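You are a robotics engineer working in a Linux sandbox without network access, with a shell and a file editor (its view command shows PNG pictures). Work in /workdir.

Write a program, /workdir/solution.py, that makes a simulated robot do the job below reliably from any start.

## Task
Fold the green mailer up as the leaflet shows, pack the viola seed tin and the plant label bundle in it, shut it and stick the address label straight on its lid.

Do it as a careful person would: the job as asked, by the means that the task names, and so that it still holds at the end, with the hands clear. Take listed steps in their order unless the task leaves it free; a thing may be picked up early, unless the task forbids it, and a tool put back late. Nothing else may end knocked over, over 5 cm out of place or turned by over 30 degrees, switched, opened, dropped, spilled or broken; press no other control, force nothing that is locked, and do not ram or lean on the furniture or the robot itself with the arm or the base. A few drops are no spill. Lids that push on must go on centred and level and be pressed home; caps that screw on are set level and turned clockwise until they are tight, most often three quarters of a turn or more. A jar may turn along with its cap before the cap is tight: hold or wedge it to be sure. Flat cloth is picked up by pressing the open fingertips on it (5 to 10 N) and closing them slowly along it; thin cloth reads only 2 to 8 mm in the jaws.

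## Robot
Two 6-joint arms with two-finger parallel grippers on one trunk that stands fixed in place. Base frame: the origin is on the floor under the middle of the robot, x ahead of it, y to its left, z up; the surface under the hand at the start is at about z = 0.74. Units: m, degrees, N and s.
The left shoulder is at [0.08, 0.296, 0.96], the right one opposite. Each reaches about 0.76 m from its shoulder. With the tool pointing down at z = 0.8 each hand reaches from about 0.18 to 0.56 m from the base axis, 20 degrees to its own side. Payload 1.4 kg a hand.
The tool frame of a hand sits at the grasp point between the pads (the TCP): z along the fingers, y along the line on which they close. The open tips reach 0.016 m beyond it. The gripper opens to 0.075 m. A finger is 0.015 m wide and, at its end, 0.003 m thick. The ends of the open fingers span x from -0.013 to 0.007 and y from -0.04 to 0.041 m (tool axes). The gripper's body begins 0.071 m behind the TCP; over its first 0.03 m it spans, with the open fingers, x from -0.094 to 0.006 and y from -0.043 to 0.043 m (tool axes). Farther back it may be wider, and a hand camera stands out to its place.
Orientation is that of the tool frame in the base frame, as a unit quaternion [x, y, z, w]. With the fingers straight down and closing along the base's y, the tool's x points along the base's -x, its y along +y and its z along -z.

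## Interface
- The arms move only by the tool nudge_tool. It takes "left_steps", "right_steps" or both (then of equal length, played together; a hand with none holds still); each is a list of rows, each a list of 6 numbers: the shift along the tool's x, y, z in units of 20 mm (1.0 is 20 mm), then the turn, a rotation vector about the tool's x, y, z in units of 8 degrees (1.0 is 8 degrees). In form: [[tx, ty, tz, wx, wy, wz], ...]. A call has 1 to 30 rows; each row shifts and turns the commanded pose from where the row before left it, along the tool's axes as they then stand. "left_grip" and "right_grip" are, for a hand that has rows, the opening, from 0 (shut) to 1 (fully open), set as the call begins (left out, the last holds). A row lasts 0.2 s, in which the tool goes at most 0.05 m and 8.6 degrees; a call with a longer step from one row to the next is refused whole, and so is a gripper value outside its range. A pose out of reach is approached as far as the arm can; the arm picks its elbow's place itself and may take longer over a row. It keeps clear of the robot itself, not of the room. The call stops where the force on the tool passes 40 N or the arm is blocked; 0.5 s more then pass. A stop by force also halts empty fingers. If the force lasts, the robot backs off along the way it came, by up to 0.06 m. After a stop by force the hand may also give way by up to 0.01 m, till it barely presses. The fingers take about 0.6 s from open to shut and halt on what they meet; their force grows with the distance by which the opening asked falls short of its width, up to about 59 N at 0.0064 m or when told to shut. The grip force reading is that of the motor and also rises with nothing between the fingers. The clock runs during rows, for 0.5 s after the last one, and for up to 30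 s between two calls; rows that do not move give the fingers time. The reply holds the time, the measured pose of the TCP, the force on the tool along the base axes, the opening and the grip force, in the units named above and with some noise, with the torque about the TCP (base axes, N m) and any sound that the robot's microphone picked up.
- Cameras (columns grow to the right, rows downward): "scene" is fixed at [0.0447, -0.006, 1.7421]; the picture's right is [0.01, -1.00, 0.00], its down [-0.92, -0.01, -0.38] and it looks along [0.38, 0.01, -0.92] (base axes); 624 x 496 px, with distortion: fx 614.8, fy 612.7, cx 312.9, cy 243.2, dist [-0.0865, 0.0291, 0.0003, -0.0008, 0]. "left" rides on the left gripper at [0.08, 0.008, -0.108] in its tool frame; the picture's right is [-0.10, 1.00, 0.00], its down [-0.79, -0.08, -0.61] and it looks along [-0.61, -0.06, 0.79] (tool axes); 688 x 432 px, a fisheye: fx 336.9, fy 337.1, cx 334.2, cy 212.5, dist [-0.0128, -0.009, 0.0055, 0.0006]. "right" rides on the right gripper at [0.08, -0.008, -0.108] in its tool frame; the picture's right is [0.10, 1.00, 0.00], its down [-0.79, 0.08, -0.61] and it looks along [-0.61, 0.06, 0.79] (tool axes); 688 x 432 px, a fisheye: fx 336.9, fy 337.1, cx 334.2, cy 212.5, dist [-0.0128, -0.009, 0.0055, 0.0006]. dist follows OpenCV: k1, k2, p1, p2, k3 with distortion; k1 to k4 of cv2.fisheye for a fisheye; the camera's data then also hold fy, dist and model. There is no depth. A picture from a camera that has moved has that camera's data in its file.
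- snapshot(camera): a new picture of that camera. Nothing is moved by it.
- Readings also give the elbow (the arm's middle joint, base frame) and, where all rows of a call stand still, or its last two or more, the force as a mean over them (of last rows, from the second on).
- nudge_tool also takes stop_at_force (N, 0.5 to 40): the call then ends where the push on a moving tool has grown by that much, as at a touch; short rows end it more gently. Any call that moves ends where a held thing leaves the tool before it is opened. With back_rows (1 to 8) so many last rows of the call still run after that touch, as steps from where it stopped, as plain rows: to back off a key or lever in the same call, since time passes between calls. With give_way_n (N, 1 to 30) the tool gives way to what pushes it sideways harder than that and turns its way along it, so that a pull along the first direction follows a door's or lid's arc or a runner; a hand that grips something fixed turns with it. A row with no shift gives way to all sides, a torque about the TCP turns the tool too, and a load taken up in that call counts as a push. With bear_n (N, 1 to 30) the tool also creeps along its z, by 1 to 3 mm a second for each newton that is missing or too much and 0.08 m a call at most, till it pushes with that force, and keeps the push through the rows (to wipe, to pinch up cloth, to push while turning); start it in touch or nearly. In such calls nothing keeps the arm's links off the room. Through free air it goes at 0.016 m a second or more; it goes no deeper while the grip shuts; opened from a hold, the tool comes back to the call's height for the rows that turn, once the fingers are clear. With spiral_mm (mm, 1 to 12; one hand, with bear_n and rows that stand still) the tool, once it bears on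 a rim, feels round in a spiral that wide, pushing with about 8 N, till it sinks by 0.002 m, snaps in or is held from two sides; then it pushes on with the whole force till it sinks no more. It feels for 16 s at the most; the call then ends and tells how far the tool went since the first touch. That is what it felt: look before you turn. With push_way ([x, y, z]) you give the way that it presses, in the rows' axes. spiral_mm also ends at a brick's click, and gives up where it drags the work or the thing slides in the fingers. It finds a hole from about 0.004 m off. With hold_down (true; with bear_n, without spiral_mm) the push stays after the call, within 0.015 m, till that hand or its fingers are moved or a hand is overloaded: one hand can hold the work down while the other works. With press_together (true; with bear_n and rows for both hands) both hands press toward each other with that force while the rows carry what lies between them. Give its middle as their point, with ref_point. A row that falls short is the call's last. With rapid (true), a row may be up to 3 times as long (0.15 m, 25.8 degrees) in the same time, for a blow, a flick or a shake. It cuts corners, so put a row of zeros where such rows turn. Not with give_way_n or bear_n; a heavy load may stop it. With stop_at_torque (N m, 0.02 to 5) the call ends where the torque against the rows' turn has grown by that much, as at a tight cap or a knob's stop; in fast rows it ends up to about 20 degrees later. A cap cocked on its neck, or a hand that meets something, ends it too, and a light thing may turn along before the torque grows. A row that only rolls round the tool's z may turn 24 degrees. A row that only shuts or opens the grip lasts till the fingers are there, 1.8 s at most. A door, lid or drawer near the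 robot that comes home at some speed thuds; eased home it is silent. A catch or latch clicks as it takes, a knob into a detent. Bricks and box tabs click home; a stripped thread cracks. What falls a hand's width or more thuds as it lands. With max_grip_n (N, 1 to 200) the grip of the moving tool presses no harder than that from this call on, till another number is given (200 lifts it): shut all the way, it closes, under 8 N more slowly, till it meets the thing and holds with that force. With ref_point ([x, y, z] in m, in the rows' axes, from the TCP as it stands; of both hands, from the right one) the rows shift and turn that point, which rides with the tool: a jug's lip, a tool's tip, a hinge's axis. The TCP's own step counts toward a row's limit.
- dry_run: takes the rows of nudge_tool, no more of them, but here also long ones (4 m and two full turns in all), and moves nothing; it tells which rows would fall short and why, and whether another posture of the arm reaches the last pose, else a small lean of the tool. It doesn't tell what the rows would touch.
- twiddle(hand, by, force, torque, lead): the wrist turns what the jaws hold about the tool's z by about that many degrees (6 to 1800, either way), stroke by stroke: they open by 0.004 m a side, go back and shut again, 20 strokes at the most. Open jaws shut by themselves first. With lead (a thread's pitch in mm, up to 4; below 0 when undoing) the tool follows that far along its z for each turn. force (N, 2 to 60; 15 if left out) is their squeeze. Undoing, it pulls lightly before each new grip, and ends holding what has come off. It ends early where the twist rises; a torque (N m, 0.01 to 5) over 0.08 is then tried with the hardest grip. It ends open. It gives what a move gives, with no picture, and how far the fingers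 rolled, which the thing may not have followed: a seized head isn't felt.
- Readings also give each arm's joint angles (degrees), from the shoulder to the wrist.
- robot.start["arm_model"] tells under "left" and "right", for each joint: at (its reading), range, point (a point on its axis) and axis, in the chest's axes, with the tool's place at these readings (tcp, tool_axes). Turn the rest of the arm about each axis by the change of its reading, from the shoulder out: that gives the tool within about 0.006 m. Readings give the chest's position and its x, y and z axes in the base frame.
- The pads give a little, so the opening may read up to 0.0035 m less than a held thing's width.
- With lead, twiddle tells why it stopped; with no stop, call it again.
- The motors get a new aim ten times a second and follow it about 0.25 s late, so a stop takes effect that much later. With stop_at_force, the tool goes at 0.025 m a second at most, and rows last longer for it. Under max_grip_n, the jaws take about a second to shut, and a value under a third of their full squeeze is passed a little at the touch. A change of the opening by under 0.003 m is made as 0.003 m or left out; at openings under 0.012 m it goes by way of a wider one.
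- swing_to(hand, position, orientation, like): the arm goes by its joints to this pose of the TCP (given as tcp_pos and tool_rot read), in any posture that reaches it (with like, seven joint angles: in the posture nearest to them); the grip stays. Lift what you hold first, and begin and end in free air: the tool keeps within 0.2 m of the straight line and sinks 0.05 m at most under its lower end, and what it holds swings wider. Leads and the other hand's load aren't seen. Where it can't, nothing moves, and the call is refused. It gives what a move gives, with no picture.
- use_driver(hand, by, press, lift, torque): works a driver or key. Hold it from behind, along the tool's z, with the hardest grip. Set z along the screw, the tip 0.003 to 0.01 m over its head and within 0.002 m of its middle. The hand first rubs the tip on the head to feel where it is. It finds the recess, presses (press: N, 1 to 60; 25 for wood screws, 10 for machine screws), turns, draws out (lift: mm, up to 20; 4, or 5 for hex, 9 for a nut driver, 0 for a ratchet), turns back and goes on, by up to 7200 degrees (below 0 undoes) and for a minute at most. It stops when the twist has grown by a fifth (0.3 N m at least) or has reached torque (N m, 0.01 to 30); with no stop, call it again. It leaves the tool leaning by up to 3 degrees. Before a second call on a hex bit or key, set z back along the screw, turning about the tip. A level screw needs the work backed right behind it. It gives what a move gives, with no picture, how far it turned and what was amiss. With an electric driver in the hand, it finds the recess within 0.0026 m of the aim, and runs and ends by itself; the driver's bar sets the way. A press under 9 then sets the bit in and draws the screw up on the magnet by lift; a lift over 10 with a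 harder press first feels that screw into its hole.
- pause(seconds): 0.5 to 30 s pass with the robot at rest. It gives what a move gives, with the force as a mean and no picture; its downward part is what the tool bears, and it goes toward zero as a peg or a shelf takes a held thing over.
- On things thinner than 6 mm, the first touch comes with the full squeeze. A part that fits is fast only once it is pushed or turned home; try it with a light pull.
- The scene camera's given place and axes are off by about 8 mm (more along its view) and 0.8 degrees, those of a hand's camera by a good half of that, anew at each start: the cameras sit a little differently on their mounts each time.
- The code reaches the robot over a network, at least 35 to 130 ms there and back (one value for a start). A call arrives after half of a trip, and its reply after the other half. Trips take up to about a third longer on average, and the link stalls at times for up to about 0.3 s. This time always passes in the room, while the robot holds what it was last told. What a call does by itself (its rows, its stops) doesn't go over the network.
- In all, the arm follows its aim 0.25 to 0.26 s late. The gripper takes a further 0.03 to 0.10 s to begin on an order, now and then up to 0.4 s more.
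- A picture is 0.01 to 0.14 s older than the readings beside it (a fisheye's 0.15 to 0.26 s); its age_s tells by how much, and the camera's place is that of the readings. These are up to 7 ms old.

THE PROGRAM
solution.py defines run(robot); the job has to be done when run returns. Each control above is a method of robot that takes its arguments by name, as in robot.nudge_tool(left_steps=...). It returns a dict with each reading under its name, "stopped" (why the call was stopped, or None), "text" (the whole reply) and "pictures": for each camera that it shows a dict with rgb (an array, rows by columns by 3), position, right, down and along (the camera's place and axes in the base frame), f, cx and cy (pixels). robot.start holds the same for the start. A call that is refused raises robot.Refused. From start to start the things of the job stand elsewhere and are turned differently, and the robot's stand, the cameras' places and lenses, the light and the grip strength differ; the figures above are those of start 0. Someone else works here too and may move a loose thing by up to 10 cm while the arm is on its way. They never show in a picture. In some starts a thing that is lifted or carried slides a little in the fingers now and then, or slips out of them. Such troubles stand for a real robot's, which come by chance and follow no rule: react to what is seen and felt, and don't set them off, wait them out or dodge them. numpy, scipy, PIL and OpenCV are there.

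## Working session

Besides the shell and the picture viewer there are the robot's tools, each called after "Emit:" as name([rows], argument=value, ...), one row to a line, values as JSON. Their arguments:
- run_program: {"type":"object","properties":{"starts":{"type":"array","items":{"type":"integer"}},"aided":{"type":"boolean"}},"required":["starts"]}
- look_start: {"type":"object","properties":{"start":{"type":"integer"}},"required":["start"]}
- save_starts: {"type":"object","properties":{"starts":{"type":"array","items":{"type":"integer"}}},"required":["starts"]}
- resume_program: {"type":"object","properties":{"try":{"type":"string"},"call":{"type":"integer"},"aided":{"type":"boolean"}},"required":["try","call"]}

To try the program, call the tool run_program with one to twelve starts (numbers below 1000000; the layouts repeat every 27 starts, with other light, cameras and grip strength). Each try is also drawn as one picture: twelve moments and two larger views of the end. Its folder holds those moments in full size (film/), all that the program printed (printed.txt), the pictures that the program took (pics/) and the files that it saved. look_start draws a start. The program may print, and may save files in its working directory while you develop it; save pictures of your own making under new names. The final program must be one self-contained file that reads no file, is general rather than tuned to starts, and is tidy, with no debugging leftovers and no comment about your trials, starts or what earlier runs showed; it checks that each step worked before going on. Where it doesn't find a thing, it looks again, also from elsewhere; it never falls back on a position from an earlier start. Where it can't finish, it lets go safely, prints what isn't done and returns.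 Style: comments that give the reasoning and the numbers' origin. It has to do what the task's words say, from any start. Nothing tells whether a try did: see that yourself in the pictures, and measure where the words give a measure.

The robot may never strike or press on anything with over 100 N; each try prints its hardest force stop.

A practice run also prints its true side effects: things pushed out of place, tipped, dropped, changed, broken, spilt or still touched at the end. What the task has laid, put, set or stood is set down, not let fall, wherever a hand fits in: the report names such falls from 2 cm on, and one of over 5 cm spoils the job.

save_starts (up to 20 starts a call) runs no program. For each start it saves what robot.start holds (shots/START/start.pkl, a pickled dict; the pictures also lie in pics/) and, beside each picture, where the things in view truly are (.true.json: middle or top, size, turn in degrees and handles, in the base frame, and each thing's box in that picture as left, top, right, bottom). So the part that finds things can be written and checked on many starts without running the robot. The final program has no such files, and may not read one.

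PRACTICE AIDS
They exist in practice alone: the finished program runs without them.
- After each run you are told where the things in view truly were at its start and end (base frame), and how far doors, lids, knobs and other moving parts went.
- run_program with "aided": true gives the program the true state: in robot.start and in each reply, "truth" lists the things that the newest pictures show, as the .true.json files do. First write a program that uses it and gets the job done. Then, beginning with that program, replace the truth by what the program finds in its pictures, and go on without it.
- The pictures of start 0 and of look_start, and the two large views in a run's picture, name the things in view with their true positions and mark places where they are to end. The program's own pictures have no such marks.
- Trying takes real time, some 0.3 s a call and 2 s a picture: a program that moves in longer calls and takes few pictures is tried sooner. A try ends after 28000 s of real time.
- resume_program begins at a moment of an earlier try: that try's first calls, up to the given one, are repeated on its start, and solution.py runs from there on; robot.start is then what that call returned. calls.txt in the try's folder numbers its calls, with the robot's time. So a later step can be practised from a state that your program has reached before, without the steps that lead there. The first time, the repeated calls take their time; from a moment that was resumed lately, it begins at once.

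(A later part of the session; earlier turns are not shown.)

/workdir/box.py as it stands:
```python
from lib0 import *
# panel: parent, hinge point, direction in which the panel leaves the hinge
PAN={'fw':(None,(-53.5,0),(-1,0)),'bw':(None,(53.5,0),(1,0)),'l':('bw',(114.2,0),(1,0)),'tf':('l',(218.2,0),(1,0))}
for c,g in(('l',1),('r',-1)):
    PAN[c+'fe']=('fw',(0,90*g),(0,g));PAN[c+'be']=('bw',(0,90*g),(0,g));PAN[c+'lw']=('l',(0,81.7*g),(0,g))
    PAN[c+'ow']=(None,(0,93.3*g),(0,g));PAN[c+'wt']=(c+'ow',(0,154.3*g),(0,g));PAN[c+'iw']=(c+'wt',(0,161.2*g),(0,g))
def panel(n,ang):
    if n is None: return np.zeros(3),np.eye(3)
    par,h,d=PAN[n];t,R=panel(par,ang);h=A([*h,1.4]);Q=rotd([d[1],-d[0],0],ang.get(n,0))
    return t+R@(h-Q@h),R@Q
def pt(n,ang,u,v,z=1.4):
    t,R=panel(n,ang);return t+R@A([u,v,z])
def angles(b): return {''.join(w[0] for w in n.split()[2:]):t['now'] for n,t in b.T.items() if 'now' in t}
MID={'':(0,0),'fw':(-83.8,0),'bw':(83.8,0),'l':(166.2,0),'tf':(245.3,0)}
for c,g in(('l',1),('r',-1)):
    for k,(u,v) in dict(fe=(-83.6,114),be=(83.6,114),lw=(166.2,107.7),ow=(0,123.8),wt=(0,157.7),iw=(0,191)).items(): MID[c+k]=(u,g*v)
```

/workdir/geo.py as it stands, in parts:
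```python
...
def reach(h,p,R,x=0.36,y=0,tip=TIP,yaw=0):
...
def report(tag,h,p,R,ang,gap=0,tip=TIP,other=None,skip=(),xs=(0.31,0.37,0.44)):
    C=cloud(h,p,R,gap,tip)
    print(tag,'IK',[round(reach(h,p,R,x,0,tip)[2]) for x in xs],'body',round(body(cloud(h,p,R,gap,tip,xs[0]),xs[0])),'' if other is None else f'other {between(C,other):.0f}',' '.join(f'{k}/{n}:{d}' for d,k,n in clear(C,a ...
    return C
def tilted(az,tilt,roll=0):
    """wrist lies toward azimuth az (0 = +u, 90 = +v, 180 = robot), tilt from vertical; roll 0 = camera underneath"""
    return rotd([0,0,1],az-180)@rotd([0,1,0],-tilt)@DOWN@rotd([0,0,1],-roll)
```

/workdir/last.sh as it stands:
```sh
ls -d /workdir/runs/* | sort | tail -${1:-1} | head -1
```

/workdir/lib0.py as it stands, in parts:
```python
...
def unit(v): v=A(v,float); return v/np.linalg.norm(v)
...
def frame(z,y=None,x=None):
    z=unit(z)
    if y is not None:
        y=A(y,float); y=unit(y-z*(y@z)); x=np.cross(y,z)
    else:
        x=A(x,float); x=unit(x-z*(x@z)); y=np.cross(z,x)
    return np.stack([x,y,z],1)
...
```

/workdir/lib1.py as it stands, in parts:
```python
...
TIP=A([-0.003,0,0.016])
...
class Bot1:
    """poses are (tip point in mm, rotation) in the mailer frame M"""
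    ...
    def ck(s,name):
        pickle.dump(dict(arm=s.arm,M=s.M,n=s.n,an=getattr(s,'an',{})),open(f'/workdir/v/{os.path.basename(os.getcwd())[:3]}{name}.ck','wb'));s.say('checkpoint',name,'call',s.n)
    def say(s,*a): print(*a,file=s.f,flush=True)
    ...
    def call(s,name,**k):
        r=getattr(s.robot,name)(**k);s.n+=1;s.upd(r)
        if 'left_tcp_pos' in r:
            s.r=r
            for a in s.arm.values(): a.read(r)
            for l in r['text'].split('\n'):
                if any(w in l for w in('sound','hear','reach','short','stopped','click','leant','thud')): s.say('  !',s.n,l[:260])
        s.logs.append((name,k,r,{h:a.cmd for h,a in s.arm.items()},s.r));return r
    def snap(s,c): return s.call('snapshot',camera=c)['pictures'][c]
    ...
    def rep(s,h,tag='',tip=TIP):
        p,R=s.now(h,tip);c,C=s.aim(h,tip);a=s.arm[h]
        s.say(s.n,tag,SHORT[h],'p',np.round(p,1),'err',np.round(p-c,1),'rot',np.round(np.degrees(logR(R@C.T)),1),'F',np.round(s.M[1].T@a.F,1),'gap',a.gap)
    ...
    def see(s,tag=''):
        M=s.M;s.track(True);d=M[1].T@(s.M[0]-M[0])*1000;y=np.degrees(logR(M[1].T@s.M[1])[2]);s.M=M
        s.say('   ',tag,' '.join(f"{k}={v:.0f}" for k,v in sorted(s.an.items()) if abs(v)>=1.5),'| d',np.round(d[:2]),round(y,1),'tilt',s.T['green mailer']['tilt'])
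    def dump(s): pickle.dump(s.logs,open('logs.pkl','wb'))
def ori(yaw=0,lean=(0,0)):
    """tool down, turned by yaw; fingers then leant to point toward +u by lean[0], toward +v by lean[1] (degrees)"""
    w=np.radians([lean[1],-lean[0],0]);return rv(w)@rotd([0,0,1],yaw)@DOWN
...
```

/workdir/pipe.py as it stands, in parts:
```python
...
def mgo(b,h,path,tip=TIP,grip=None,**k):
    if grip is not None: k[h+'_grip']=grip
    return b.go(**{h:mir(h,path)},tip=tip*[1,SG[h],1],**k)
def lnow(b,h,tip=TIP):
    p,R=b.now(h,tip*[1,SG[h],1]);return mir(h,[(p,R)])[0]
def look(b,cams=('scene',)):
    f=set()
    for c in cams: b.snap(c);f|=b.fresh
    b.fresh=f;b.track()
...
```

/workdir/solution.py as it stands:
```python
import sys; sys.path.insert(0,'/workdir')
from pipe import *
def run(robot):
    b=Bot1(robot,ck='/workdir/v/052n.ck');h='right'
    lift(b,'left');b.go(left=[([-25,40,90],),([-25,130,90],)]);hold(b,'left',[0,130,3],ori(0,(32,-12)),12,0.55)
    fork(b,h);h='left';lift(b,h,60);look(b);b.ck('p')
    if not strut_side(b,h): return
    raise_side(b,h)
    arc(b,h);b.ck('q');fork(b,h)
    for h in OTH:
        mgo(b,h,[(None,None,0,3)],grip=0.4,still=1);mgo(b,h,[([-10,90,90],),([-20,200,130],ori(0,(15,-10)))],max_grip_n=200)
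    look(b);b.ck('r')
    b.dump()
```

```bash
cd /workdir
cat > g12.py <<'E'
from geo import *
T=dict(fw=89,bw=89,lfe=90,rfe=90,lbe=90,rbe=90,low=90,row=90,lwt=90,rwt=90,liw=90,riw=90,l=4)
xs=(0.36,0.39,0.42)
print('wing sweep')
for name,Rf in(('ori48',lambda w:ori(0,(np.interp(w,[0,150],[-5,38]),-50))),('camtop',lambda w:tilted(90+w/8,55,180)),('camunder',lambda w:tilted(90+w/8,55,0))):
  for w in(0,50,100,155):
    an=dict(T,llw=w);p=pt('llw',an,168,81.7+40,-5);report(f'{name} {w}','left',p,Rf(w),an,skip=[('tip','llw')],xs=xs)
print('tuck')
for psi in(30,50):
 for flip in(1,-1):
  for l,t in((4,0),(4,40),(4,80),(10,105)):
    an=dict(T,llw=95,rlw=95,l=l,tf=t);R=panel('tf',an)[1];d=R[:,0]*np.cos(np.radians(psi))+A([0,np.sin(np.radians(psi)),0])
    p=pt('tf',an,248,45);Rr=frame(-d,y=flip*R[:,2]);report(f'{psi} {flip} {l} {t} {np.round(np.degrees(reach("left",p,Rr,0.39)[0]))}','left',p,Rr,an,3,skip=['tf'],xs=xs)
E
python g12.py; python -c "
from geo import *;print(np.degrees(KK['left'].lim).T)"
```

```text
wing sweep
ori48 0 IK [38, 34, 27] body 205  finger/llw:0
ori48 50 IK [41, 40, 40] body 142  finger/llw:7
ori48 100 IK [35, 42, 48] body 105  
ori48 155 IK [28, 35, 42] body 109  finger/llw:6
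camtop 0 IK [26, 27, 27] body 238  finger/llw:0
camtop 50 IK [12, 13, 13] body 205  
camtop 100 IK [-30, -25, -21] body 183  
camtop 155 IK [-88, -82, -77] body 184  finger/llw:8
camunder 0 IK [34, 34, 34] body 248  finger/llw:-1
camunder 50 IK [37, 36, 36] body 218  finger/llw:6
camunder 100 IK [40, 43, 42] body 193  
camunder 155 IK [41, 49, 49] body 191  finger/llw:1 finger/tf:7
tuck
30 1 4 0 [ 19.  24.  92.  50.  63. 112.] IK [5, 6, 8] body 256  
30 1 4 40 [ 26.   3. 137.  -9.  79. 109.] IK [7, 9, 11] body 174  
30 1 4 80 [ 31.  31. 159. -88.  91.  94.] IK [-65, -31, -3] body 82  
30 1 10 105 [ 23.  89. 175. -88.  70.  77.] IK [-451, -551, -444] body 85  finger/llw:1
30 -1 4 0 [ 28.  28.  78.  56.  65. -58.] IK [35, 32, 27] body 259  
30 -1 4 40 [ 40.   2. 130.  -3.  90. -62.] IK [40, 45, 51] body 169  
30 -1 4 80 [ 49.  30. 155. -88. 109. -84.] IK [-19, -3, 3] body 43  
30 -1 10 105 [173.  91. 174. -39.  74.  69.] IK [-523, -476, -561] body 47  finger/llw:5
50 1 4 0 [ 13.  25. 104.  33.  42. 110.] IK [6, 8, 9] body 248  
50 1 4 40 [ 17.  13. 137. -24.  52. 105.] IK [12, 13, 14] body 166  
50 1 4 80 [ 19.  35. 151. -88.  58.  93.] IK [-44, -13, 3] body 91  
50 1 10 105 [ 19.  56. 174. -88.  57.  81.] IK [-368, -336, -257] body 94  finger/llw:0
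50 -1 4 0 [ 21.  22.  94.  38.  45. -60.] IK [44, 43, 43] body 259  
50 -1 4 40 [ 29.   2. 138. -18.  63. -67.] IK [31, 37, 43] body 166  
50 -1 4 80 [ 35.  31. 159. -88.  75. -86.] IK [-77, -44, -14] body 76  
50 -1 10 105 [ -94.  118.  175.  -88.   46. -118.] IK [-509, -614, -475] body 79  finger/llw:-1
[[-148.  -88.    2.  -88.    2. -118.]
 [ 173.  118.  175.   88.  178.  118.]]
```

```bash
cd /workdir; cat >> pipe.py <<'E'
def hold_front(b,h,v=50,F=12):
    R=ori(-90,(0,-25));p=A([-54,v,35.])
    mgo(b,h,[(p+[0,45,90],R),(p+[0,22,45],),(p,)],grip=0.4,max_grip_n=200,step=15)
    mgo(b,h,[(None,)],grip=0,max_grip_n=35,still=4);mgo(b,h,[(None,None,[0,0,-F],3)]);b.rep(h,'holdf')
def unhold_front(b,h):
    p=lnow(b,h)[0];mgo(b,h,[(p,None,0,3)]);mgo(b,h,[(None,),(None,),(p+[0,22,45],),(p+[-10,110,85],)],grip=0.4);look(b)
def wing(b,h,top=158,r=40):
    def P(w,f=1,off=4):
        an={'bw':89,'l':b.an['l']+f*4*np.cos(np.radians(w)),'llw':w}
        return pt('llw',an,166,81.7+r,-off),ori(0,(np.interp(w,[0,150],[-5,38]),-50)),f*4*panel('llw',an)[1][:,2]
    p,R,_=P(0,0,16)
    mgo(b,h,[([0,200,140],R),(p+[0,45,30],),(p,)],grip=0,max_grip_n=200)
    mgo(b,h,[P(w) for w in np.linspace(8,80,8)],still=1);b.rep(h,'wing');b.see()
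    mgo(b,h,[P(w) for w in np.linspace(90,top,8)],still=1);b.rep(h,'wing');b.see();b.call('pause',seconds=15)
    p=P(85,0,20)[0]
    mgo(b,h,[P(w,(w-90)/70) for w in np.linspace(top,90,5)]+[(p,None,0),(p+[-10,70,30],)]);look(b)
def tuck(b,h,top=130):
    psi=np.radians(45);l0=b.an['l'];U=A([-0.003,0.0,0.016])
    def G(t,back=0,r=26):
        an=dict(bw=89,l=l0,tf=t);R=panel('tf',an)[1];d=R[:,0]*np.cos(psi)+A([0,np.sin(psi),0])
        return pt('tf',an,218.2+r,35)+back*d,frame(-d,y=-R[:,2])
    mgo(b,h,[([-20,150,230],G(0)[1]),G(0,60),G(0)],grip=0.45,max_grip_n=200)
    mgo(b,h,[(None,)],grip=0,max_grip_n=40,still=4);b.rep(h,'tuck')
    mgo(b,h,[G(t) for t in np.linspace(0,62,9)[1:]],still=1);b.rep(h,'tuck');b.see();b.say(np.degrees(b.arm[h].q))
    R=G(62)[1];sg=np.sign(R[2,1]);g=34;T=TIP+[0,sg*g/2000,0]
    def P(t,f=1):
        an=dict(bw=89,l=l0,tf=t);return pt('tf',an,218.2+30,38,-1),R,f*A([1.5,0,-10])
    mgo(b,h,[P(62,.6)+(3,)],T,grip=g/75,still=1);b.rep(h,'open',T*[1,SG[h],1]);b.see()
    for W in((72,82,92),(104,116,top)):
        mgo(b,h,[P(t) for t in W],T,still=1);b.rep(h,'push',T*[1,SG[h],1]);b.see()
    b.snap('scene');p=P(55)[0]
    mgo(b,h,[P(100,.4),P(70,0),(p,),(p+[-60,50,40],)],T);look(b)
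E
cat > exp/e48.py <<'E'
import sys; sys.path.insert(0,'/workdir')
from pipe import *
def run(robot):
    b=Bot1(robot,ck='/workdir/v/061r.ck')
    hold_front(b,'right');look(b);wing(b,'left');b.ck('s')
    unhold_front(b,'right');hold_front(b,'left');look(b);wing(b,'right');b.ck('t')
    tuck(b,'right');b.ck('u')
    b.dump()
E
cp exp/e48.py solution.py
```

```text
(no output)
```

Emit:
resume_program(try="061_start18", call=191, aided=true)

```text
start 18: the program ran to its end; ended at 565 s after 32 calls; force stops 0; side effects: sp box front is still touched; picture: runs/062_start18/film.png
truly, at the start (base frame, m): green mailer middle [0.361, 0.026, 0.741], turned -80.0 degrees; viola seed tin middle [0.336, 0.333, 0.748], turned -84.0 degrees; green mailer inside top [0.365, 0.027, 0.743], turned -80.0 degrees; plant label bundle middle [0.573, 0.271, 0.748], turned 88.0 degrees; address label middle [0.583, -0.3, 0.815], turned -84.0 degrees; green mailer left inner wall middle [0.327, 0.214, 0.741], turned to 0.0 degrees (shut 90.0, open 0.0); green mailer left wall top middle [0.333, 0.182, 0.741], turned to 0.0 degrees (shut 90.0, open 0.0); green mailer left outer wall middle [0.339, 0.148, 0.741], turned to -0.0 degrees (shut 90.0, open 0.0); green mailer left front ear middle [0.259, 0.123, 0.741], turned to -0.0 degrees (shut 90.0, open 0.0); green mailer left back ear middle [0.422, 0.152, 0.741], turned to 0.0 degrees (shut 90.0, open 0.0); green mailer right front ear middle [0.3, -0.1, 0.741], turned to -0.0 degrees (shut 90.0, open 0.0); green mailer front wall middle [0.278, 0.011, 0.741], turned to 0.0 degrees (shut 90.0, open 0.0); green mailer right outer wall middle [0.383, -0.096, 0.741], turned to -0.0 degrees (shut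 90.0, open 0.0); green mailer right wall top middle [0.389, -0.129, 0.741], turned to 0.0 degrees (shut 90.0, open 0.0); green mailer right inner wall middle [0.395, -0.162, 0.741], turned to 0.0 degrees (shut 90.0, open 0.0); green mailer left lid wing middle [0.506, 0.158, 0.741], turned to 0.0 degrees (shut 90.0, open 0.0)
truly, at the end (base frame, m): green mailer middle [0.388, -0.002, 0.742], turned -87.0 degrees; viola seed tin middle [0.336, 0.333, 0.748], turned -84.0 degrees; green mailer inside top [0.392, -0.001, 0.744], turned -87.0 degrees; plant label bundle middle [0.573, 0.271, 0.748], turned 88.0 degrees; address label middle [0.583, -0.3, 0.815], turned -84.0 degrees; green mailer left inner wall middle [0.382, 0.085, 0.774], turned to 94.7 degrees (shut 90.0, open 0.0); green mailer left wall top middle [0.381, 0.088, 0.804], turned to 84.6 degrees (shut 90.0, open 0.0); green mailer left outer wall middle [0.382, 0.092, 0.773], turned to 89.6 degrees (shut 90.0, open 0.0); green mailer front wall middle [0.334, -0.005, 0.772], turned to 90.4 degrees (shut 90.0, open 0.0); green mailer left lid wing middle [0.404, 0.079, 0.852], turned to 96.9 degrees (shut 90.0, open 0.0); green mailer tuck flap middle [0.406, 0.0, 0.928], turned to 26.1 degrees (shut 90.0, open 0.0); green mailer right lid wing middle [0.413, -0.08, 0.852], turned to 96.5 degrees (shut 90.0, open 0.0); green mailer back wall middle [0.44, 0.002, 0.774], turned to 91.1 degrees (shut 90.0, open 0.0); green mailer lid middle [0.43, 0.001, 0.855], turned to 7.6 degrees (shut 90.0, open 0.0); green mailer right wall top middle [0.392, -0.092, 0.804], turned to 83.7 degrees (shut 90.0, open 0.0); green mailer right inner wall middle [0.392, -0.088, 0.774], turned to 95.6 degrees (shut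 90.0, open 0.0)
truly, parts that move: green mailer left inner wall turns from 90 (shut) to 0 (open) degrees: 0 at the start, -0.3 to 110.1 on the way, 94.7 at the end; green mailer left wall top turns from 90 (shut) to 0 (open) degrees: 0 at the start, -0.1 to 99.3 on the way, 84.6 at the end; green mailer left outer wall turns from 90 (shut) to 0 (open) degrees: -0 at the start, -0.2 to 90.4 on the way, 89.6 at the end; green mailer left front ear turns from 90 (shut) to 0 (open) degrees: -0 at the start, -0 to 91.7 on the way, 89.5 at the end; green mailer left back ear turns from 90 (shut) to 0 (open) degrees: 0 at the start, 0 to 0 on the way, 0 at the end; green mailer right front ear turns from 90 (shut) to 0 (open) degrees: -0 at the start, -0 to 99.4 on the way, 89.5 at the end; green mailer front wall turns from 90 (shut) to 0 (open) degrees: 0 at the start, 0 to 90.6 on the way, 90.4 at the end; green mailer right outer wall turns from 90 (shut) to 0 (open) degrees: -0 at the start, -0 to 90.4 on the way, 89.6 at the end
```

```bash
cd /workdir; cat $(sh last.sh)/log.txt | sed -E 's/ (lbe|lfe|liw|low|lwt|rbe|rfe|riw|row|rwt)[=~][0-9]+//g'
```

```text
194 holdf R p [-55.2 -53.1  29.1] err [-1.2 -3.1 -5.9] rot [-1.   0.3 -0.5] F [ 1.4 -0.6 18.1] gap 0.0024
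   track [387.8  -0.9   3.1] res 3.4 bw=89 fw=90 l=5 llw=-2
197 wing L p [  2.   84.  112.5] err [-10.2  -9.9   1.8] rot [-1.5  1.2 -1.8] F [2.2 1.3 0.4] gap 0.0
     bw=90 fw=90 l=2 llw=87 | d [-0.  0.] -0.1 tilt 0
198 wing L p [ 48.   48.2 120.2] err [10.7  1.6  5.4] rot [-0.1 -1.7  1.6] F [-2.9  0.7  0.8] gap 0.0
     bw=88 fw=90 l=-2 llw=160 | d [0. 0.] 0.0 tilt 0
   track [388.4  -0.3   2.8] res 3.3 bw=89 fw=90 l=2 llw=97
checkpoint s call 201
   track [388.1  -0.4   3. ] res 3.1 bw~89 fw~90 llw=97
207 holdf L p [-55.7  51.1  30.8] err [-1.7  1.1 -4.2] rot [ 0.7 -0.   0.4] F [-1.1  2.3 17.9] gap 0.0027
   track [387.   -0.3   3.2] res 2.9 bw=89 fw=90 l=2 llw=97
210 wing R p [  5.9 -84.7 115.2] err [-8.2  9.3  2.9] rot [1.6 1.3 1.7] F [ 2.  -1.1  0.5] gap 0.0
     bw=91 fw=91 l=2 llw=97 rlw=90 | d [-1. -1.] 0.1 tilt 1
211 wing R p [ 46.4 -48.8 119.5] err [ 9.6 -2.1  4.8] rot [-0.1 -1.4 -1.3] F [-2.  -1.5  0.4] gap 0.0
     bw=88 fw=90 l=-2 llw=97 rlw=162 | d [ 0. -1.] 0.1 tilt 0
   track [387.8  -1.    3.6] res 2.8 bw=89 fw=90 l=2 llw=97 rlw=98
checkpoint t call 214
216 tuck R p [ 52.7 -34.9 186.3] err [ 0.4  0.1 -5.7] rot [-0.3  0.7 -0.3] F [-0.6 -0.6  3.1] gap 0.002
217 tuck R p [ 28.  -35.5 174. ] err [-1.6 -0.5 -3.9] rot [ 0.1  1.4 -0.3] F [-2.3 -2.3  2.6] gap 0.0024
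     bw=89 fw=90 l=5 llw=97 rlw=98 tf=57 | d [ 0. -0.] 0.2 tilt 0
[ 34.49   6.91 150.67 -48.01  72.28 -71.99]
218 open R p [ 23.5 -40.6 164. ] err [ -3.6  -2.6 -17.8] rot [-0.4  2.9 -0.6] F [1.5 0.7 4.4] gap 0.0347
     bw=91 fw=90 l=13 llw=97 rlw=98 tf=45 | d [ 0. -0.] 0.1 tilt 0
219 push R p [ 19.5 -42.3 153.8] err [ -3.1  -4.3 -13.1] rot [ 0.6  2.3 -1. ] F [-0.3 -0.8  8. ] gap 0.0347
     bw=91 fw=90 l=19 llw=97 rlw=98 tf=39 | d [-0. -0.] 0.0 tilt 0
220 push R p [ 27.9 -42.  149. ] err [-0.6 -4.   0.8] rot [ 2.   0.3 -1.1] F [-5.6 -2.1 11.8] gap 0.0343
     bw=88 fw=90 l=21 llw=97 rlw=97 tf=40 | d [-0.  0.] 0.0 tilt 0
   track [387.2  -1.5   3.5] res 2.6 bw=91 fw=90 l=8 llw=97 rlw=96 tf=26
checkpoint u call 223
```

```bash
cd /workdir
cat > g13.py <<'E'
from geo import *
T=dict(fw=89,bw=89,lfe=90,rfe=90,lbe=90,rbe=90,low=90,row=90,lwt=90,rwt=90,liw=90,riw=90,l=4)
xs=(0.36,0.39,0.42)
for d0 in((0,1,0.0),(-.1,1,0.15),(0,1,.25)):
 for flip in(1,-1):
  for l,t in((4,0),(4,70),(4,140)):
    an=dict(T,l=l,tf=t);R=panel('tf',an)[1];d=unit(d0)
    p=pt('tf',an,248,55);Rr=frame(-d,y=flip*R[:,2]);report(f'{d0} {flip} {t} {np.round(np.degrees(reach("left",p,Rr,0.39)[0]))}','left',p,Rr,an,3,skip=['tf'],xs=xs)
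E
python g13.py
```

```text
(0, 1, 0.0) 1 0 [  9.  54. 118. -82.   9. 118.] IK [-209, -209, -209] body 253  finger/llw:0 finger/l:2 body/llw:7
(0, 1, 0.0) 1 70 [  9.  49. 121. -80.   9. 107.] IK [3, 7, 6] body 160  finger/llw:-1 finger/l:1 body/llw:7
(0, 1, 0.0) 1 140 [  9.  46. 123. -79.   9.  37.] IK [4, 7, 7] body 183  finger/llw:-1 tip/l:0 finger/l:1 body/llw:7
(0, 1, 0.0) -1 0 [  9.  32. 126. -69.   9.  -3.] IK [8, 7, 7] body 187  
(0, 1, 0.0) -1 70 [ 11.  37. 142. -88.  11. -73.] IK [-28, -4, 4] body 170  
(0, 1, 0.0) -1 140 [  11.   59.  133.  -88.   11. -118.] IK [-186, -145, -112] body 190  finger/llw:-1 finger/l:5 tip/l:7 body/llw:8
(-0.1, 1, 0.15) 1 0 [  9.  37. 127. -43.  17. 118.] IK [-108, -103, -99] body 242  finger/l:7 finger/llw:7
(-0.1, 1, 0.15) 1 70 [  9.  35. 125. -40.  17.  78.] IK [16, 15, 14] body 152  finger/llw:4 finger/l:7
(-0.1, 1, 0.15) 1 140 [ 10.  33. 126. -40.  18.   9.] IK [17, 16, 16] body 187  finger/l:-1 finger/llw:2 tip/l:2
(-0.1, 1, 0.15) -1 0 [ 11.  21. 126. -29.  19. -29.] IK [18, 17, 16] body 200  
(-0.1, 1, 0.15) -1 70 [ 14.  21. 144. -51.  21. -96.] IK [20, 19, 18] body 127  
(-0.1, 1, 0.15) -1 140 [  12.   43.  141.  -68.   19. -118.] IK [-175, -181, -186] body 178  finger/llw:5 finger/l:8
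(0, 1, 0.25) 1 0 [  9.  34. 115.   1.  16. 118.] IK [-13, -5, 1] body 254  
(0, 1, 0.25) 1 70 [  9.  34. 112.   0.  17.  52.] IK [15, 15, 15] body 168  finger/l:6 finger/llw:7
(0, 1, 0.25) 1 140 [ 11.  32. 114.  -3.  18. -15.] IK [16, 16, 15] body 202  finger/l:-1 finger/llw:-1 tip/l:0
(0, 1, 0.25) -1 0 [ 12.  22. 112.   7.  18. -52.] IK [17, 16, 16] body 235  
(0, 1, 0.25) -1 70 [  13.   18.  134.  -13.   19. -118.] IK [2, -4, -14] body 170  
(0, 1, 0.25) -1 140 [ 10.  38. 128. -20.  17. 118.] IK [-163, -154, -146] body 191  finger/llw:1 finger/l:4 tip/l:7
```

```bash
cd /workdir; ls; wc -l *.py; cat lib0.py; cat lib1.py
```

```text
__pycache__
box.py
cal1.py
cal2.py
cal3.py
dev.py
exp
fit0.py
fr.py
fr2.py
g1.py
g10.py
g11.py
g12.py
g13.py
g2.py
g3.py
g4.py
g5.py
g6.py
g7.py
g8.py
g9.py
geo.py
last.sh
lib0.py
lib1.py
mont.py
pics
pipe.py
runs
shots
show.py
solution.py
start0
tc.py
v
vu.py
   16 box.py
    9 cal1.py
   26 cal2.py
   28 cal3.py
   19 dev.py
   61 fit0.py
   26 fr.py
   18 fr2.py
   11 g1.py
    4 g10.py
   13 g11.py
   13 g12.py
    8 g13.py
    9 g2.py
    9 g3.py
   10 g4.py
    4 g5.py
   20 g6.py
   13 g7.py
   18 g8.py
    8 g9.py
   69 geo.py
   95 lib0.py
  144 lib1.py
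   12 mont.py
  204 pipe.py
    9 show.py
    8 solution.py
    6 tc.py
   20 vu.py
  910 total
import numpy as np, pickle, os, cv2, json
from scipy.spatial.transform import Rotation as Rot
A=np.array
def unit(v): v=A(v,float); return v/np.linalg.norm(v)
def rv(v): return Rot.from_rotvec(v).as_matrix()
def rotd(axis,deg): return rv(unit(axis)*np.radians(deg))
def logR(R): return Rot.from_matrix(R).as_rotvec()
DOWN=np.diag([-1.,1,-1])
def frame(z,y=None,x=None):
    z=unit(z)
    if y is not None:
        y=A(y,float); y=unit(y-z*(y@z)); x=np.cross(y,z)
    else:
        x=A(x,float); x=unit(x-z*(x@z)); y=np.cross(z,x)
    return np.stack([x,y,z],1)
JJ=[0,1,3,4,5,6]
class Kin:
    def __init__(s,m,chest=(0,0,0.9602)):
        s.q0=np.radians(A(m['at']))[JJ]; s.lim=np.radians(A(m['range']))[JJ]
        s.pt=A(m['point'])[JJ]+A(chest); s.ax=A([unit(a) for a in A(m['axis'])[JJ]])
        s.p0=A(m['tcp'])+A(chest); s.R0=Rot.from_matrix(A(m['tool_axes']).T).as_matrix()
    def fk(s,q,jac=False):
        R=np.eye(3);t=np.zeros(3);P=[];W=[]
        for i in range(6):
            P.append(R@s.pt[i]+t);W.append(R@s.ax[i])
            a=s.ax[i];th=q[i]-s.q0[i]
            K=A([[0,-a[2],a[1]],[a[2],0,-a[0]],[-a[1],a[0],0]])
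            Ri=np.eye(3)+np.sin(th)*K+(1-np.cos(th))*K@K
            t=t+R@(s.pt[i]-Ri@s.pt[i]);R=R@Ri
        p=R@s.p0+t;Rt=R@s.R0
        if not jac: return p,Rt
        P=A(P);W=A(W)
        return p,Rt,np.vstack([np.cross(W,p-P).T,W.T]),P
    def ik(s,p,R,q=None,it=60,margin=0.0):
        q=A(s.q0 if q is None else q,float)
        lo=s.lim[:,0]+margin;hi=s.lim[:,1]-margin
        for _ in range(it):
            pp,RR,J,_P=s.fk(q,True)
            e=np.r_[p-pp,0.2*logR(R@RR.T)]
            if np.abs(e).max()<1e-5: break
            J=J.copy();J[3:]*=0.2
            dq=np.linalg.solve(J.T@J+1e-5*np.eye(6),J.T@e)
            dq*=min(1,0.4/np.abs(dq).max())
            q=np.clip(q+dq,lo,hi)
        return q,np.linalg.norm(e)
def project(cam,P):
    P=np.atleast_2d(P)-cam['position']
    x=P@cam['right'];y=P@cam['down'];z=P@cam['along']
    d=cam.get('dist',[0]*5)
    if cam.get('model')=='fisheye':
        r=np.hypot(x,y)+1e-12;th=np.arctan2(r,z)
        td=th*(1+d[0]*th**2+d[1]*th**4+d[2]*th**6+d[3]*th**8)
        u,v=x/r*td,y/r*td
    else:
        a,b=x/z,y/z;r2=a*a+b*b;k=1+d[0]*r2+d[1]*r2**2+d[4]*r2**3
        u=a*k+2*d[2]*a*b+d[3]*(r2+2*a*a);v=b*k+d[2]*(r2+2*b*b)+2*d[3]*a*b
    return np.stack([cam['f']*u+cam['cx'],cam.get('fy',cam['f'])*v+cam['cy']],-1)
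class Bot:
    def __init__(s,robot):
        s.robot=robot; s.r=robot.start; s.n=0; s.logs=[]; s.T={}
        s.cmd={h:s.pose(h) for h in ('left','right')}
        s.f=open('log.txt','w'); s.upd(robot.start)
    def say(s,*a): print(*a,file=s.f,flush=True)
    def upd(s,r):
        for t in r.get('truth',[]): s.T[t['name']]=t
    def pose(s,h): return A(s.r[h+'_tcp_pos']),Rot.from_quat(s.r[h+'_tool_rot']).as_matrix()
    def call(s,name,**k):
        r=getattr(s.robot,name)(**k); s.n+=1; s.upd(r)
        if 'left_tcp_pos' in r: s.r=r
        s.logs.append((name,k,r,dict(s.cmd),s.r)); return r
    def snap(s,c): return s.call('snapshot',camera=c)['pictures'][c]
    def swing(s,h,p,R):
        s.cmd[h]=(A(p,float),R)
        return s.call('swing_to',hand=h,position=[float(x) for x in p],orientation=Rot.from_matrix(R).as_quat().tolist())
    def rows(s,h,path,step=0.03,deg=8):
        p,R=s.cmd[h];out=[]
        for p1,R1 in path:
            w=logR(R.T@R1);n=max(1,int(np.ceil(max(np.linalg.norm(p1-p)/step,np.degrees(np.linalg.norm(w))/deg)-1e-9)))
            d=(p1-p)/n
            for i in range(n):
                out.append(np.r_[R.T@d/0.02,np.degrees(w/n)/8].tolist());R=R@rv(w/n)
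            p,R=A(p1,float),R1
        s.cmd[h]=(p,R);return out
    def go(s,h,path,grip=None,step=0.03,deg=8,still=0,**k):
        rows=s.rows(h,path,step,deg)+[[0]*6]*still
        for i in range(0,len(rows),30):
            kk=dict(k);kk[h+'_steps']=rows[i:i+30]
            if grip is not None: kk[h+'_grip']=grip
            r=s.call('nudge_tool',**kk)
            if r['stopped']: break
        return r
    def rep(s,h,tag=''):
        p,R=s.pose(h);c,C=s.cmd[h]
        s.say(s.n,tag,h,'p',np.round(p*1000,1),'p-cmd',np.round((p-c)*1000,1),'rot',np.round(np.degrees(logR(R@C.T)),1),'F',s.r[h+'_force'],'gap',s.r[h+'_finger_gap'],s.r['stopped'] or '')
    def dump(s): pickle.dump(s.logs,open('logs.pkl','wb'))
from lib0 import *
import copy
np.set_printoptions(suppress=True,linewidth=200,precision=2)
TIP=A([-0.003,0,0.016])
def fric(T,q):
    p,R,J,P=T.fk(q,True);g=sum(np.cross(x-P[1],[0,0,-9.8])@J[3:,1] for x in(P[2],P[3],p-0.1*R[:,2]-0.044*R[:,0]))
    return np.radians([0.29,0.125*abs(g),0.62,0.68,0.56,0.45])
KP=A([75,75,75,19,12,9.])*0.85
SHORT={'left':'L','right':'R'}
def calibrated(K,x):
    T=copy.deepcopy(K);Rb=rv(x[15:18]);o=K.pt[0]
    T.q0=K.q0-x[:6];T.pt=(K.pt-o)@Rb.T+o+x[12:15];T.ax=K.ax@Rb.T;T.p0=Rb@(K.p0-o)+o+x[12:15];T.R0=Rb@K.R0
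    return T
class Arm:
    def __init__(s,name,model,x):
        s.name=name;s.K=Kin(model);s.T=calibrated(s.K,x);s.x=x;s.dir=np.zeros(6)
    def read(s,r):
        s.rp=A(r[s.name+'_tcp_pos']);s.rR=Rot.from_quat(r[s.name+'_tool_rot']).as_matrix()
        s.q=s.K.ik(s.rp,s.rR,np.radians(A(r[s.name+'_joint angles'])[JJ]))[0]
        s.p,s.R=s.T.fk(s.q);s.F=A(r[s.name+'_force']);s.gap=r[s.name+'_finger_gap']
class Bot1:
    """poses are (tip point in mm, rotation) in the mailer frame M"""
    def __init__(s,robot,start=18,ck=None):
        s.robot=robot;s.logs=[];s.n=0;s.T={};s.f=open('log.txt','w');s.r=robot.start
        if ck:
            d=pickle.load(open(ck,'rb'));s.arm=d['arm'];s.M=d['M'];s.n=d['n'];s.an=d.get('an',{})
        else:
            C=pickle.load(open(f'/workdir/v/C{start}.pkl','rb'))
            s.arm={h:Arm(h,robot.start['arm_model'][h],C[h]) for h in C}
            for a in s.arm.values(): a.read(s.r);a.cmd=(a.rp,a.rR);a.qt=a.q.copy();a.aim=(a.p,a.R)
            s.M=(A([0.361,0.026,0.740]),rotd([0,0,1],10.25))
        s.upd(s.r)
    def ck(s,name):
        pickle.dump(dict(arm=s.arm,M=s.M,n=s.n,an=getattr(s,'an',{})),open(f'/workdir/v/{os.path.basename(os.getcwd())[:3]}{name}.ck','wb'));s.say('checkpoint',name,'call',s.n)
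    def say(s,*a): print(*a,file=s.f,flush=True)
    def upd(s,r):
        if 'truth' in r:
            s.fresh={t['name'] for t in r['truth']}
            for t in r['truth']: s.T[t['name']]=t
    def call(s,name,**k):
        r=getattr(s.robot,name)(**k);s.n+=1;s.upd(r)
        if 'left_tcp_pos' in r:
            s.r=r
            for a in s.arm.values(): a.read(r)
            for l in r['text'].split('\n'):
                if any(w in l for w in('sound','hear','reach','short','stopped','click','leant','thud')): s.say('  !',s.n,l[:260])
        s.logs.append((name,k,r,{h:a.cmd for h,a in s.arm.items()},s.r));return r
    def snap(s,c): return s.call('snapshot',camera=c)['pictures'][c]
    def W(s,p,R,tip=TIP):
        R=s.M[1]@R;return s.M[0]+s.M[1]@(A(p,float)/1000)-R@tip,R
    def L(s,p,R,tip=TIP): return s.M[1].T@(p+R@tip-s.M[0])*1000,s.M[1].T@R
    def now(s,h,tip=TIP): return s.L(s.arm[h].p,s.arm[h].R,tip)
    def aim(s,h,tip=TIP): return s.L(*s.arm[h].aim,tip)
    def swing(s,h,p,R,tip=TIP):
        a=s.arm[h];a.aim=s.W(p,R,tip);q,e=a.T.ik(*a.aim,a.q)
        if e>1e-3: s.say('unreachable',h,p,e)
        a.cmd=a.K.fk(q);a.qt=q;a.dir[:]=0;a.push=np.zeros(3)
        return s.call('swing_to',hand=h,position=a.cmd[0].tolist(),orientation=Rot.from_matrix(a.cmd[1]).as_quat().tolist())
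    def plan(s,h,path,step,tip,ff):
        a=s.arm[h];out=[];p0,R0=s.aim(h,tip);F0=getattr(a,'push',np.zeros(3))
        for w in path:
            w=tuple(w)+(None,)*3
            p1=p0 if w[0] is None else A(w[0],float);R1=R0 if w[1] is None else w[1];F1=F0 if w[2] is None else A(w[2],float)*np.ones(3)
            v=logR(R0.T@R1);n=w[3] or max(1,int(np.ceil(max(np.linalg.norm(p1-p0)/step,np.degrees(np.linalg.norm(v))/6,np.linalg.norm(F1-F0)/5)-1e-9)))
            for i in range(1,n+1):
                a.aim=s.W(p0+(p1-p0)*i/n,R0@rv(v*i/n),tip);q,e=a.T.ik(*a.aim,a.qt,margin=0.02)
                if e>2e-3 and not getattr(s,'warned',0)==s.n: s.warned=s.n;s.say('  unreachable',h,np.round(p1),round(e,4),np.round(np.degrees(q)))
                if e>3e-2: s.dump();raise SystemExit
                a.dir=np.clip(a.dir+(q-a.qt)/np.radians(0.15),-1,1);a.qt=q
                F=s.M[1]@(F0+(F1-F0)*i/n);_,R,J,_=a.T.fk(q,True);tau=J.T@np.r_[F,np.cross(R@tip,F)]
                out.append(a.K.fk(np.clip(q+ff*fric(a.T,q)*a.dir+tau/KP,a.K.lim[:,0]+0.01,a.K.lim[:,1]-0.01)))
            p0,R0,F0=p1,R1,F1
        a.push=F0
        return out
    def go(s,step=20,still=0,tip=TIP,ff=1.0,**k):
        P={h:s.plan(h,k.pop(h),step,tip,ff) for h in('left','right') if h in k}
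        n=max(len(p) for p in P.values())
        T=[{h:(P[h][min(i,len(P[h])-1)] if P[h] else s.arm[h].cmd) for h in P} for i in range(n)];T+=[T[-1]]*still
        import re
        for attempt in range(12):
            rows={h:[] for h in T[0]};idx=[];cmds=[];cur={h:s.arm[h].cmd for h in rows}
            for i,tg in enumerate(T):
                m=max(int(max(np.linalg.norm(tg[h][0]-cur[h][0])/0.049,np.degrees(np.linalg.norm(logR(cur[h][1].T@tg[h][1])))/8.5))+1 for h in rows)
                if len(idx)+m>30: break
                for h in rows:
                    p,R=cur[h];w=logR(R.T@tg[h][1])/m;d=(tg[h][0]-p)/m
                    for j in range(m): rows[h].append(np.r_[R.T@d/0.02,np.degrees(w)/8].tolist());R=R@rv(w)
                    cur[h]=tg[h]
                idx+=[i]*m
            r=s.call('nudge_tool',**k,**{h+'_steps':rows[h] for h in rows})
            if r['stopped'] and 'left the tool' in r['text']:
                row=int(re.search(r'row (\d+)',r['text'][r['text'].index('stopped'):]).group(1));T=T[idx[min(row,len(idx))-1]:]
                for h,a in s.arm.items():
                    if h not in T[0]: T=[dict(t,**{h:a.cmd}) for t in T]
                    a.cmd=(a.rp,a.rR)
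                T=[T[0]]+T;k={x:v for x,v in k.items() if not x.endswith('_grip')};continue
            for h in rows: s.arm[h].cmd=cur[h]
            if r['stopped'] or 'out of reach' in r['text']:
                for h in (s.arm if r['stopped'] else rows):
                    a=s.arm[h]
                    if not r['stopped']:
                        try: s.call('swing_to',hand=h,position=a.rp.tolist(),orientation=Rot.from_matrix(a.rR).as_quat().tolist())
                        except Exception as e: s.say('refused',str(e)[:80])
                    a.cmd=(a.rp,a.rR);a.aim=(a.p,a.R);a.qt=a.q.copy();a.push=np.zeros(3);a.dir[:]=0
                if 'stop_at_force' not in k and getattr(s,'strict',1): s.snap('scene');s.see('abort');s.dump();raise SystemExit
                break
            T=T[idx[-1]+1:]
            if not T: break
        return r
    def rep(s,h,tag='',tip=TIP):
        p,R=s.now(h,tip);c,C=s.aim(h,tip);a=s.arm[h]
        s.say(s.n,tag,SHORT[h],'p',np.round(p,1),'err',np.round(p-c,1),'rot',np.round(np.degrees(logR(R@C.T)),1),'F',np.round(s.M[1].T@a.F,1),'gap',a.gap)
    def ang(s,tag=''):
        ab=lambda n:''.join(w[0] for w in n.split()[2:])
        m=s.T['green mailer']
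        s.say('   ',tag,' '.join(f"{ab(n)}={t['now']:.0f}" for n,t in sorted(s.T.items()) if 'now' in t and n in s.fresh and abs(t['now'])>=1.5),'| M',np.round(s.L(A(m['centre']),np.eye(3),np.zeros(3))[0]),m['yaw'],m['tilt'],'' if 'green mailer' in s.fresh else 'stale')
    def track(s,quiet=False):
        # refit the mailer frame and unseen angles from the true middles of its panels
        import box
        from scipy.optimize import least_squares
        an=dict(getattr(s,'an',{}));obs={};known=set()
        for n,t in s.T.items():
            if n in s.fresh and n.startswith('green mailer') and 'inside' not in n and 'centre' in t:
                k=''.join(w[0] for w in n.split()[2:])
                if k in box.MID: obs[k]=A(t['centre'])*1000
                if 'now' in t: an[k]=t['now'];known.add(k)
        if len(obs)<2: return s.say('cannot track')
        free=[k for k in box.PAN if k not in known];a0=A([an.get(k,0) for k in free],float)
        def res(x):
            a=dict(an,**dict(zip(free,x[3:])));R=rotd([0,0,1],x[2])
            return np.r_[np.concatenate([R@box.pt(k or None,a,*box.MID[k])+[x[0],x[1],740]-p for k,p in obs.items()]),(x[3:]-a0)*0.01]
        o=least_squares(res,np.r_[s.M[0][:2]*1000,np.degrees(np.arctan2(s.M[1][1,0],s.M[1][0,0])),a0]);x=o.x
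        s.an=dict(an,**dict(zip(free,x[3:])));s.M=(A([x[0]/1000,x[1]/1000,0.740]),rotd([0,0,1],x[2]))
        if not quiet: s.say('   track',np.round(x[:3],1),'res',round(np.abs(o.fun).max(),1),' '.join(f"{k}{'~' if k in free else '='}{v:.0f}" for k,v in sorted(s.an.items()) if abs(v)>=1.5))
    def see(s,tag=''):
        M=s.M;s.track(True);d=M[1].T@(s.M[0]-M[0])*1000;y=np.degrees(logR(M[1].T@s.M[1])[2]);s.M=M
        s.say('   ',tag,' '.join(f"{k}={v:.0f}" for k,v in sorted(s.an.items()) if abs(v)>=1.5),'| d',np.round(d[:2]),round(y,1),'tilt',s.T['green mailer']['tilt'])
    def dump(s): pickle.dump(s.logs,open('logs.pkl','wb'))
def ori(yaw=0,lean=(0,0)):
    """tool down, turned by yaw; fingers then leant to point toward +u by lean[0], toward +v by lean[1] (degrees)"""
    w=np.radians([lean[1],-lean[0],0]);return rv(w)@rotd([0,0,1],yaw)@DOWN
def tilted(az,tilt,roll=0):
    """wrist lies toward azimuth az (0 = +u, 90 = +v, 180 = robot), tilt from vertical; roll 0 = camera underneath"""
    return rotd([0,0,1],az-180)@rotd([0,1,0],-tilt)@DOWN@rotd([0,0,1],-roll)
```

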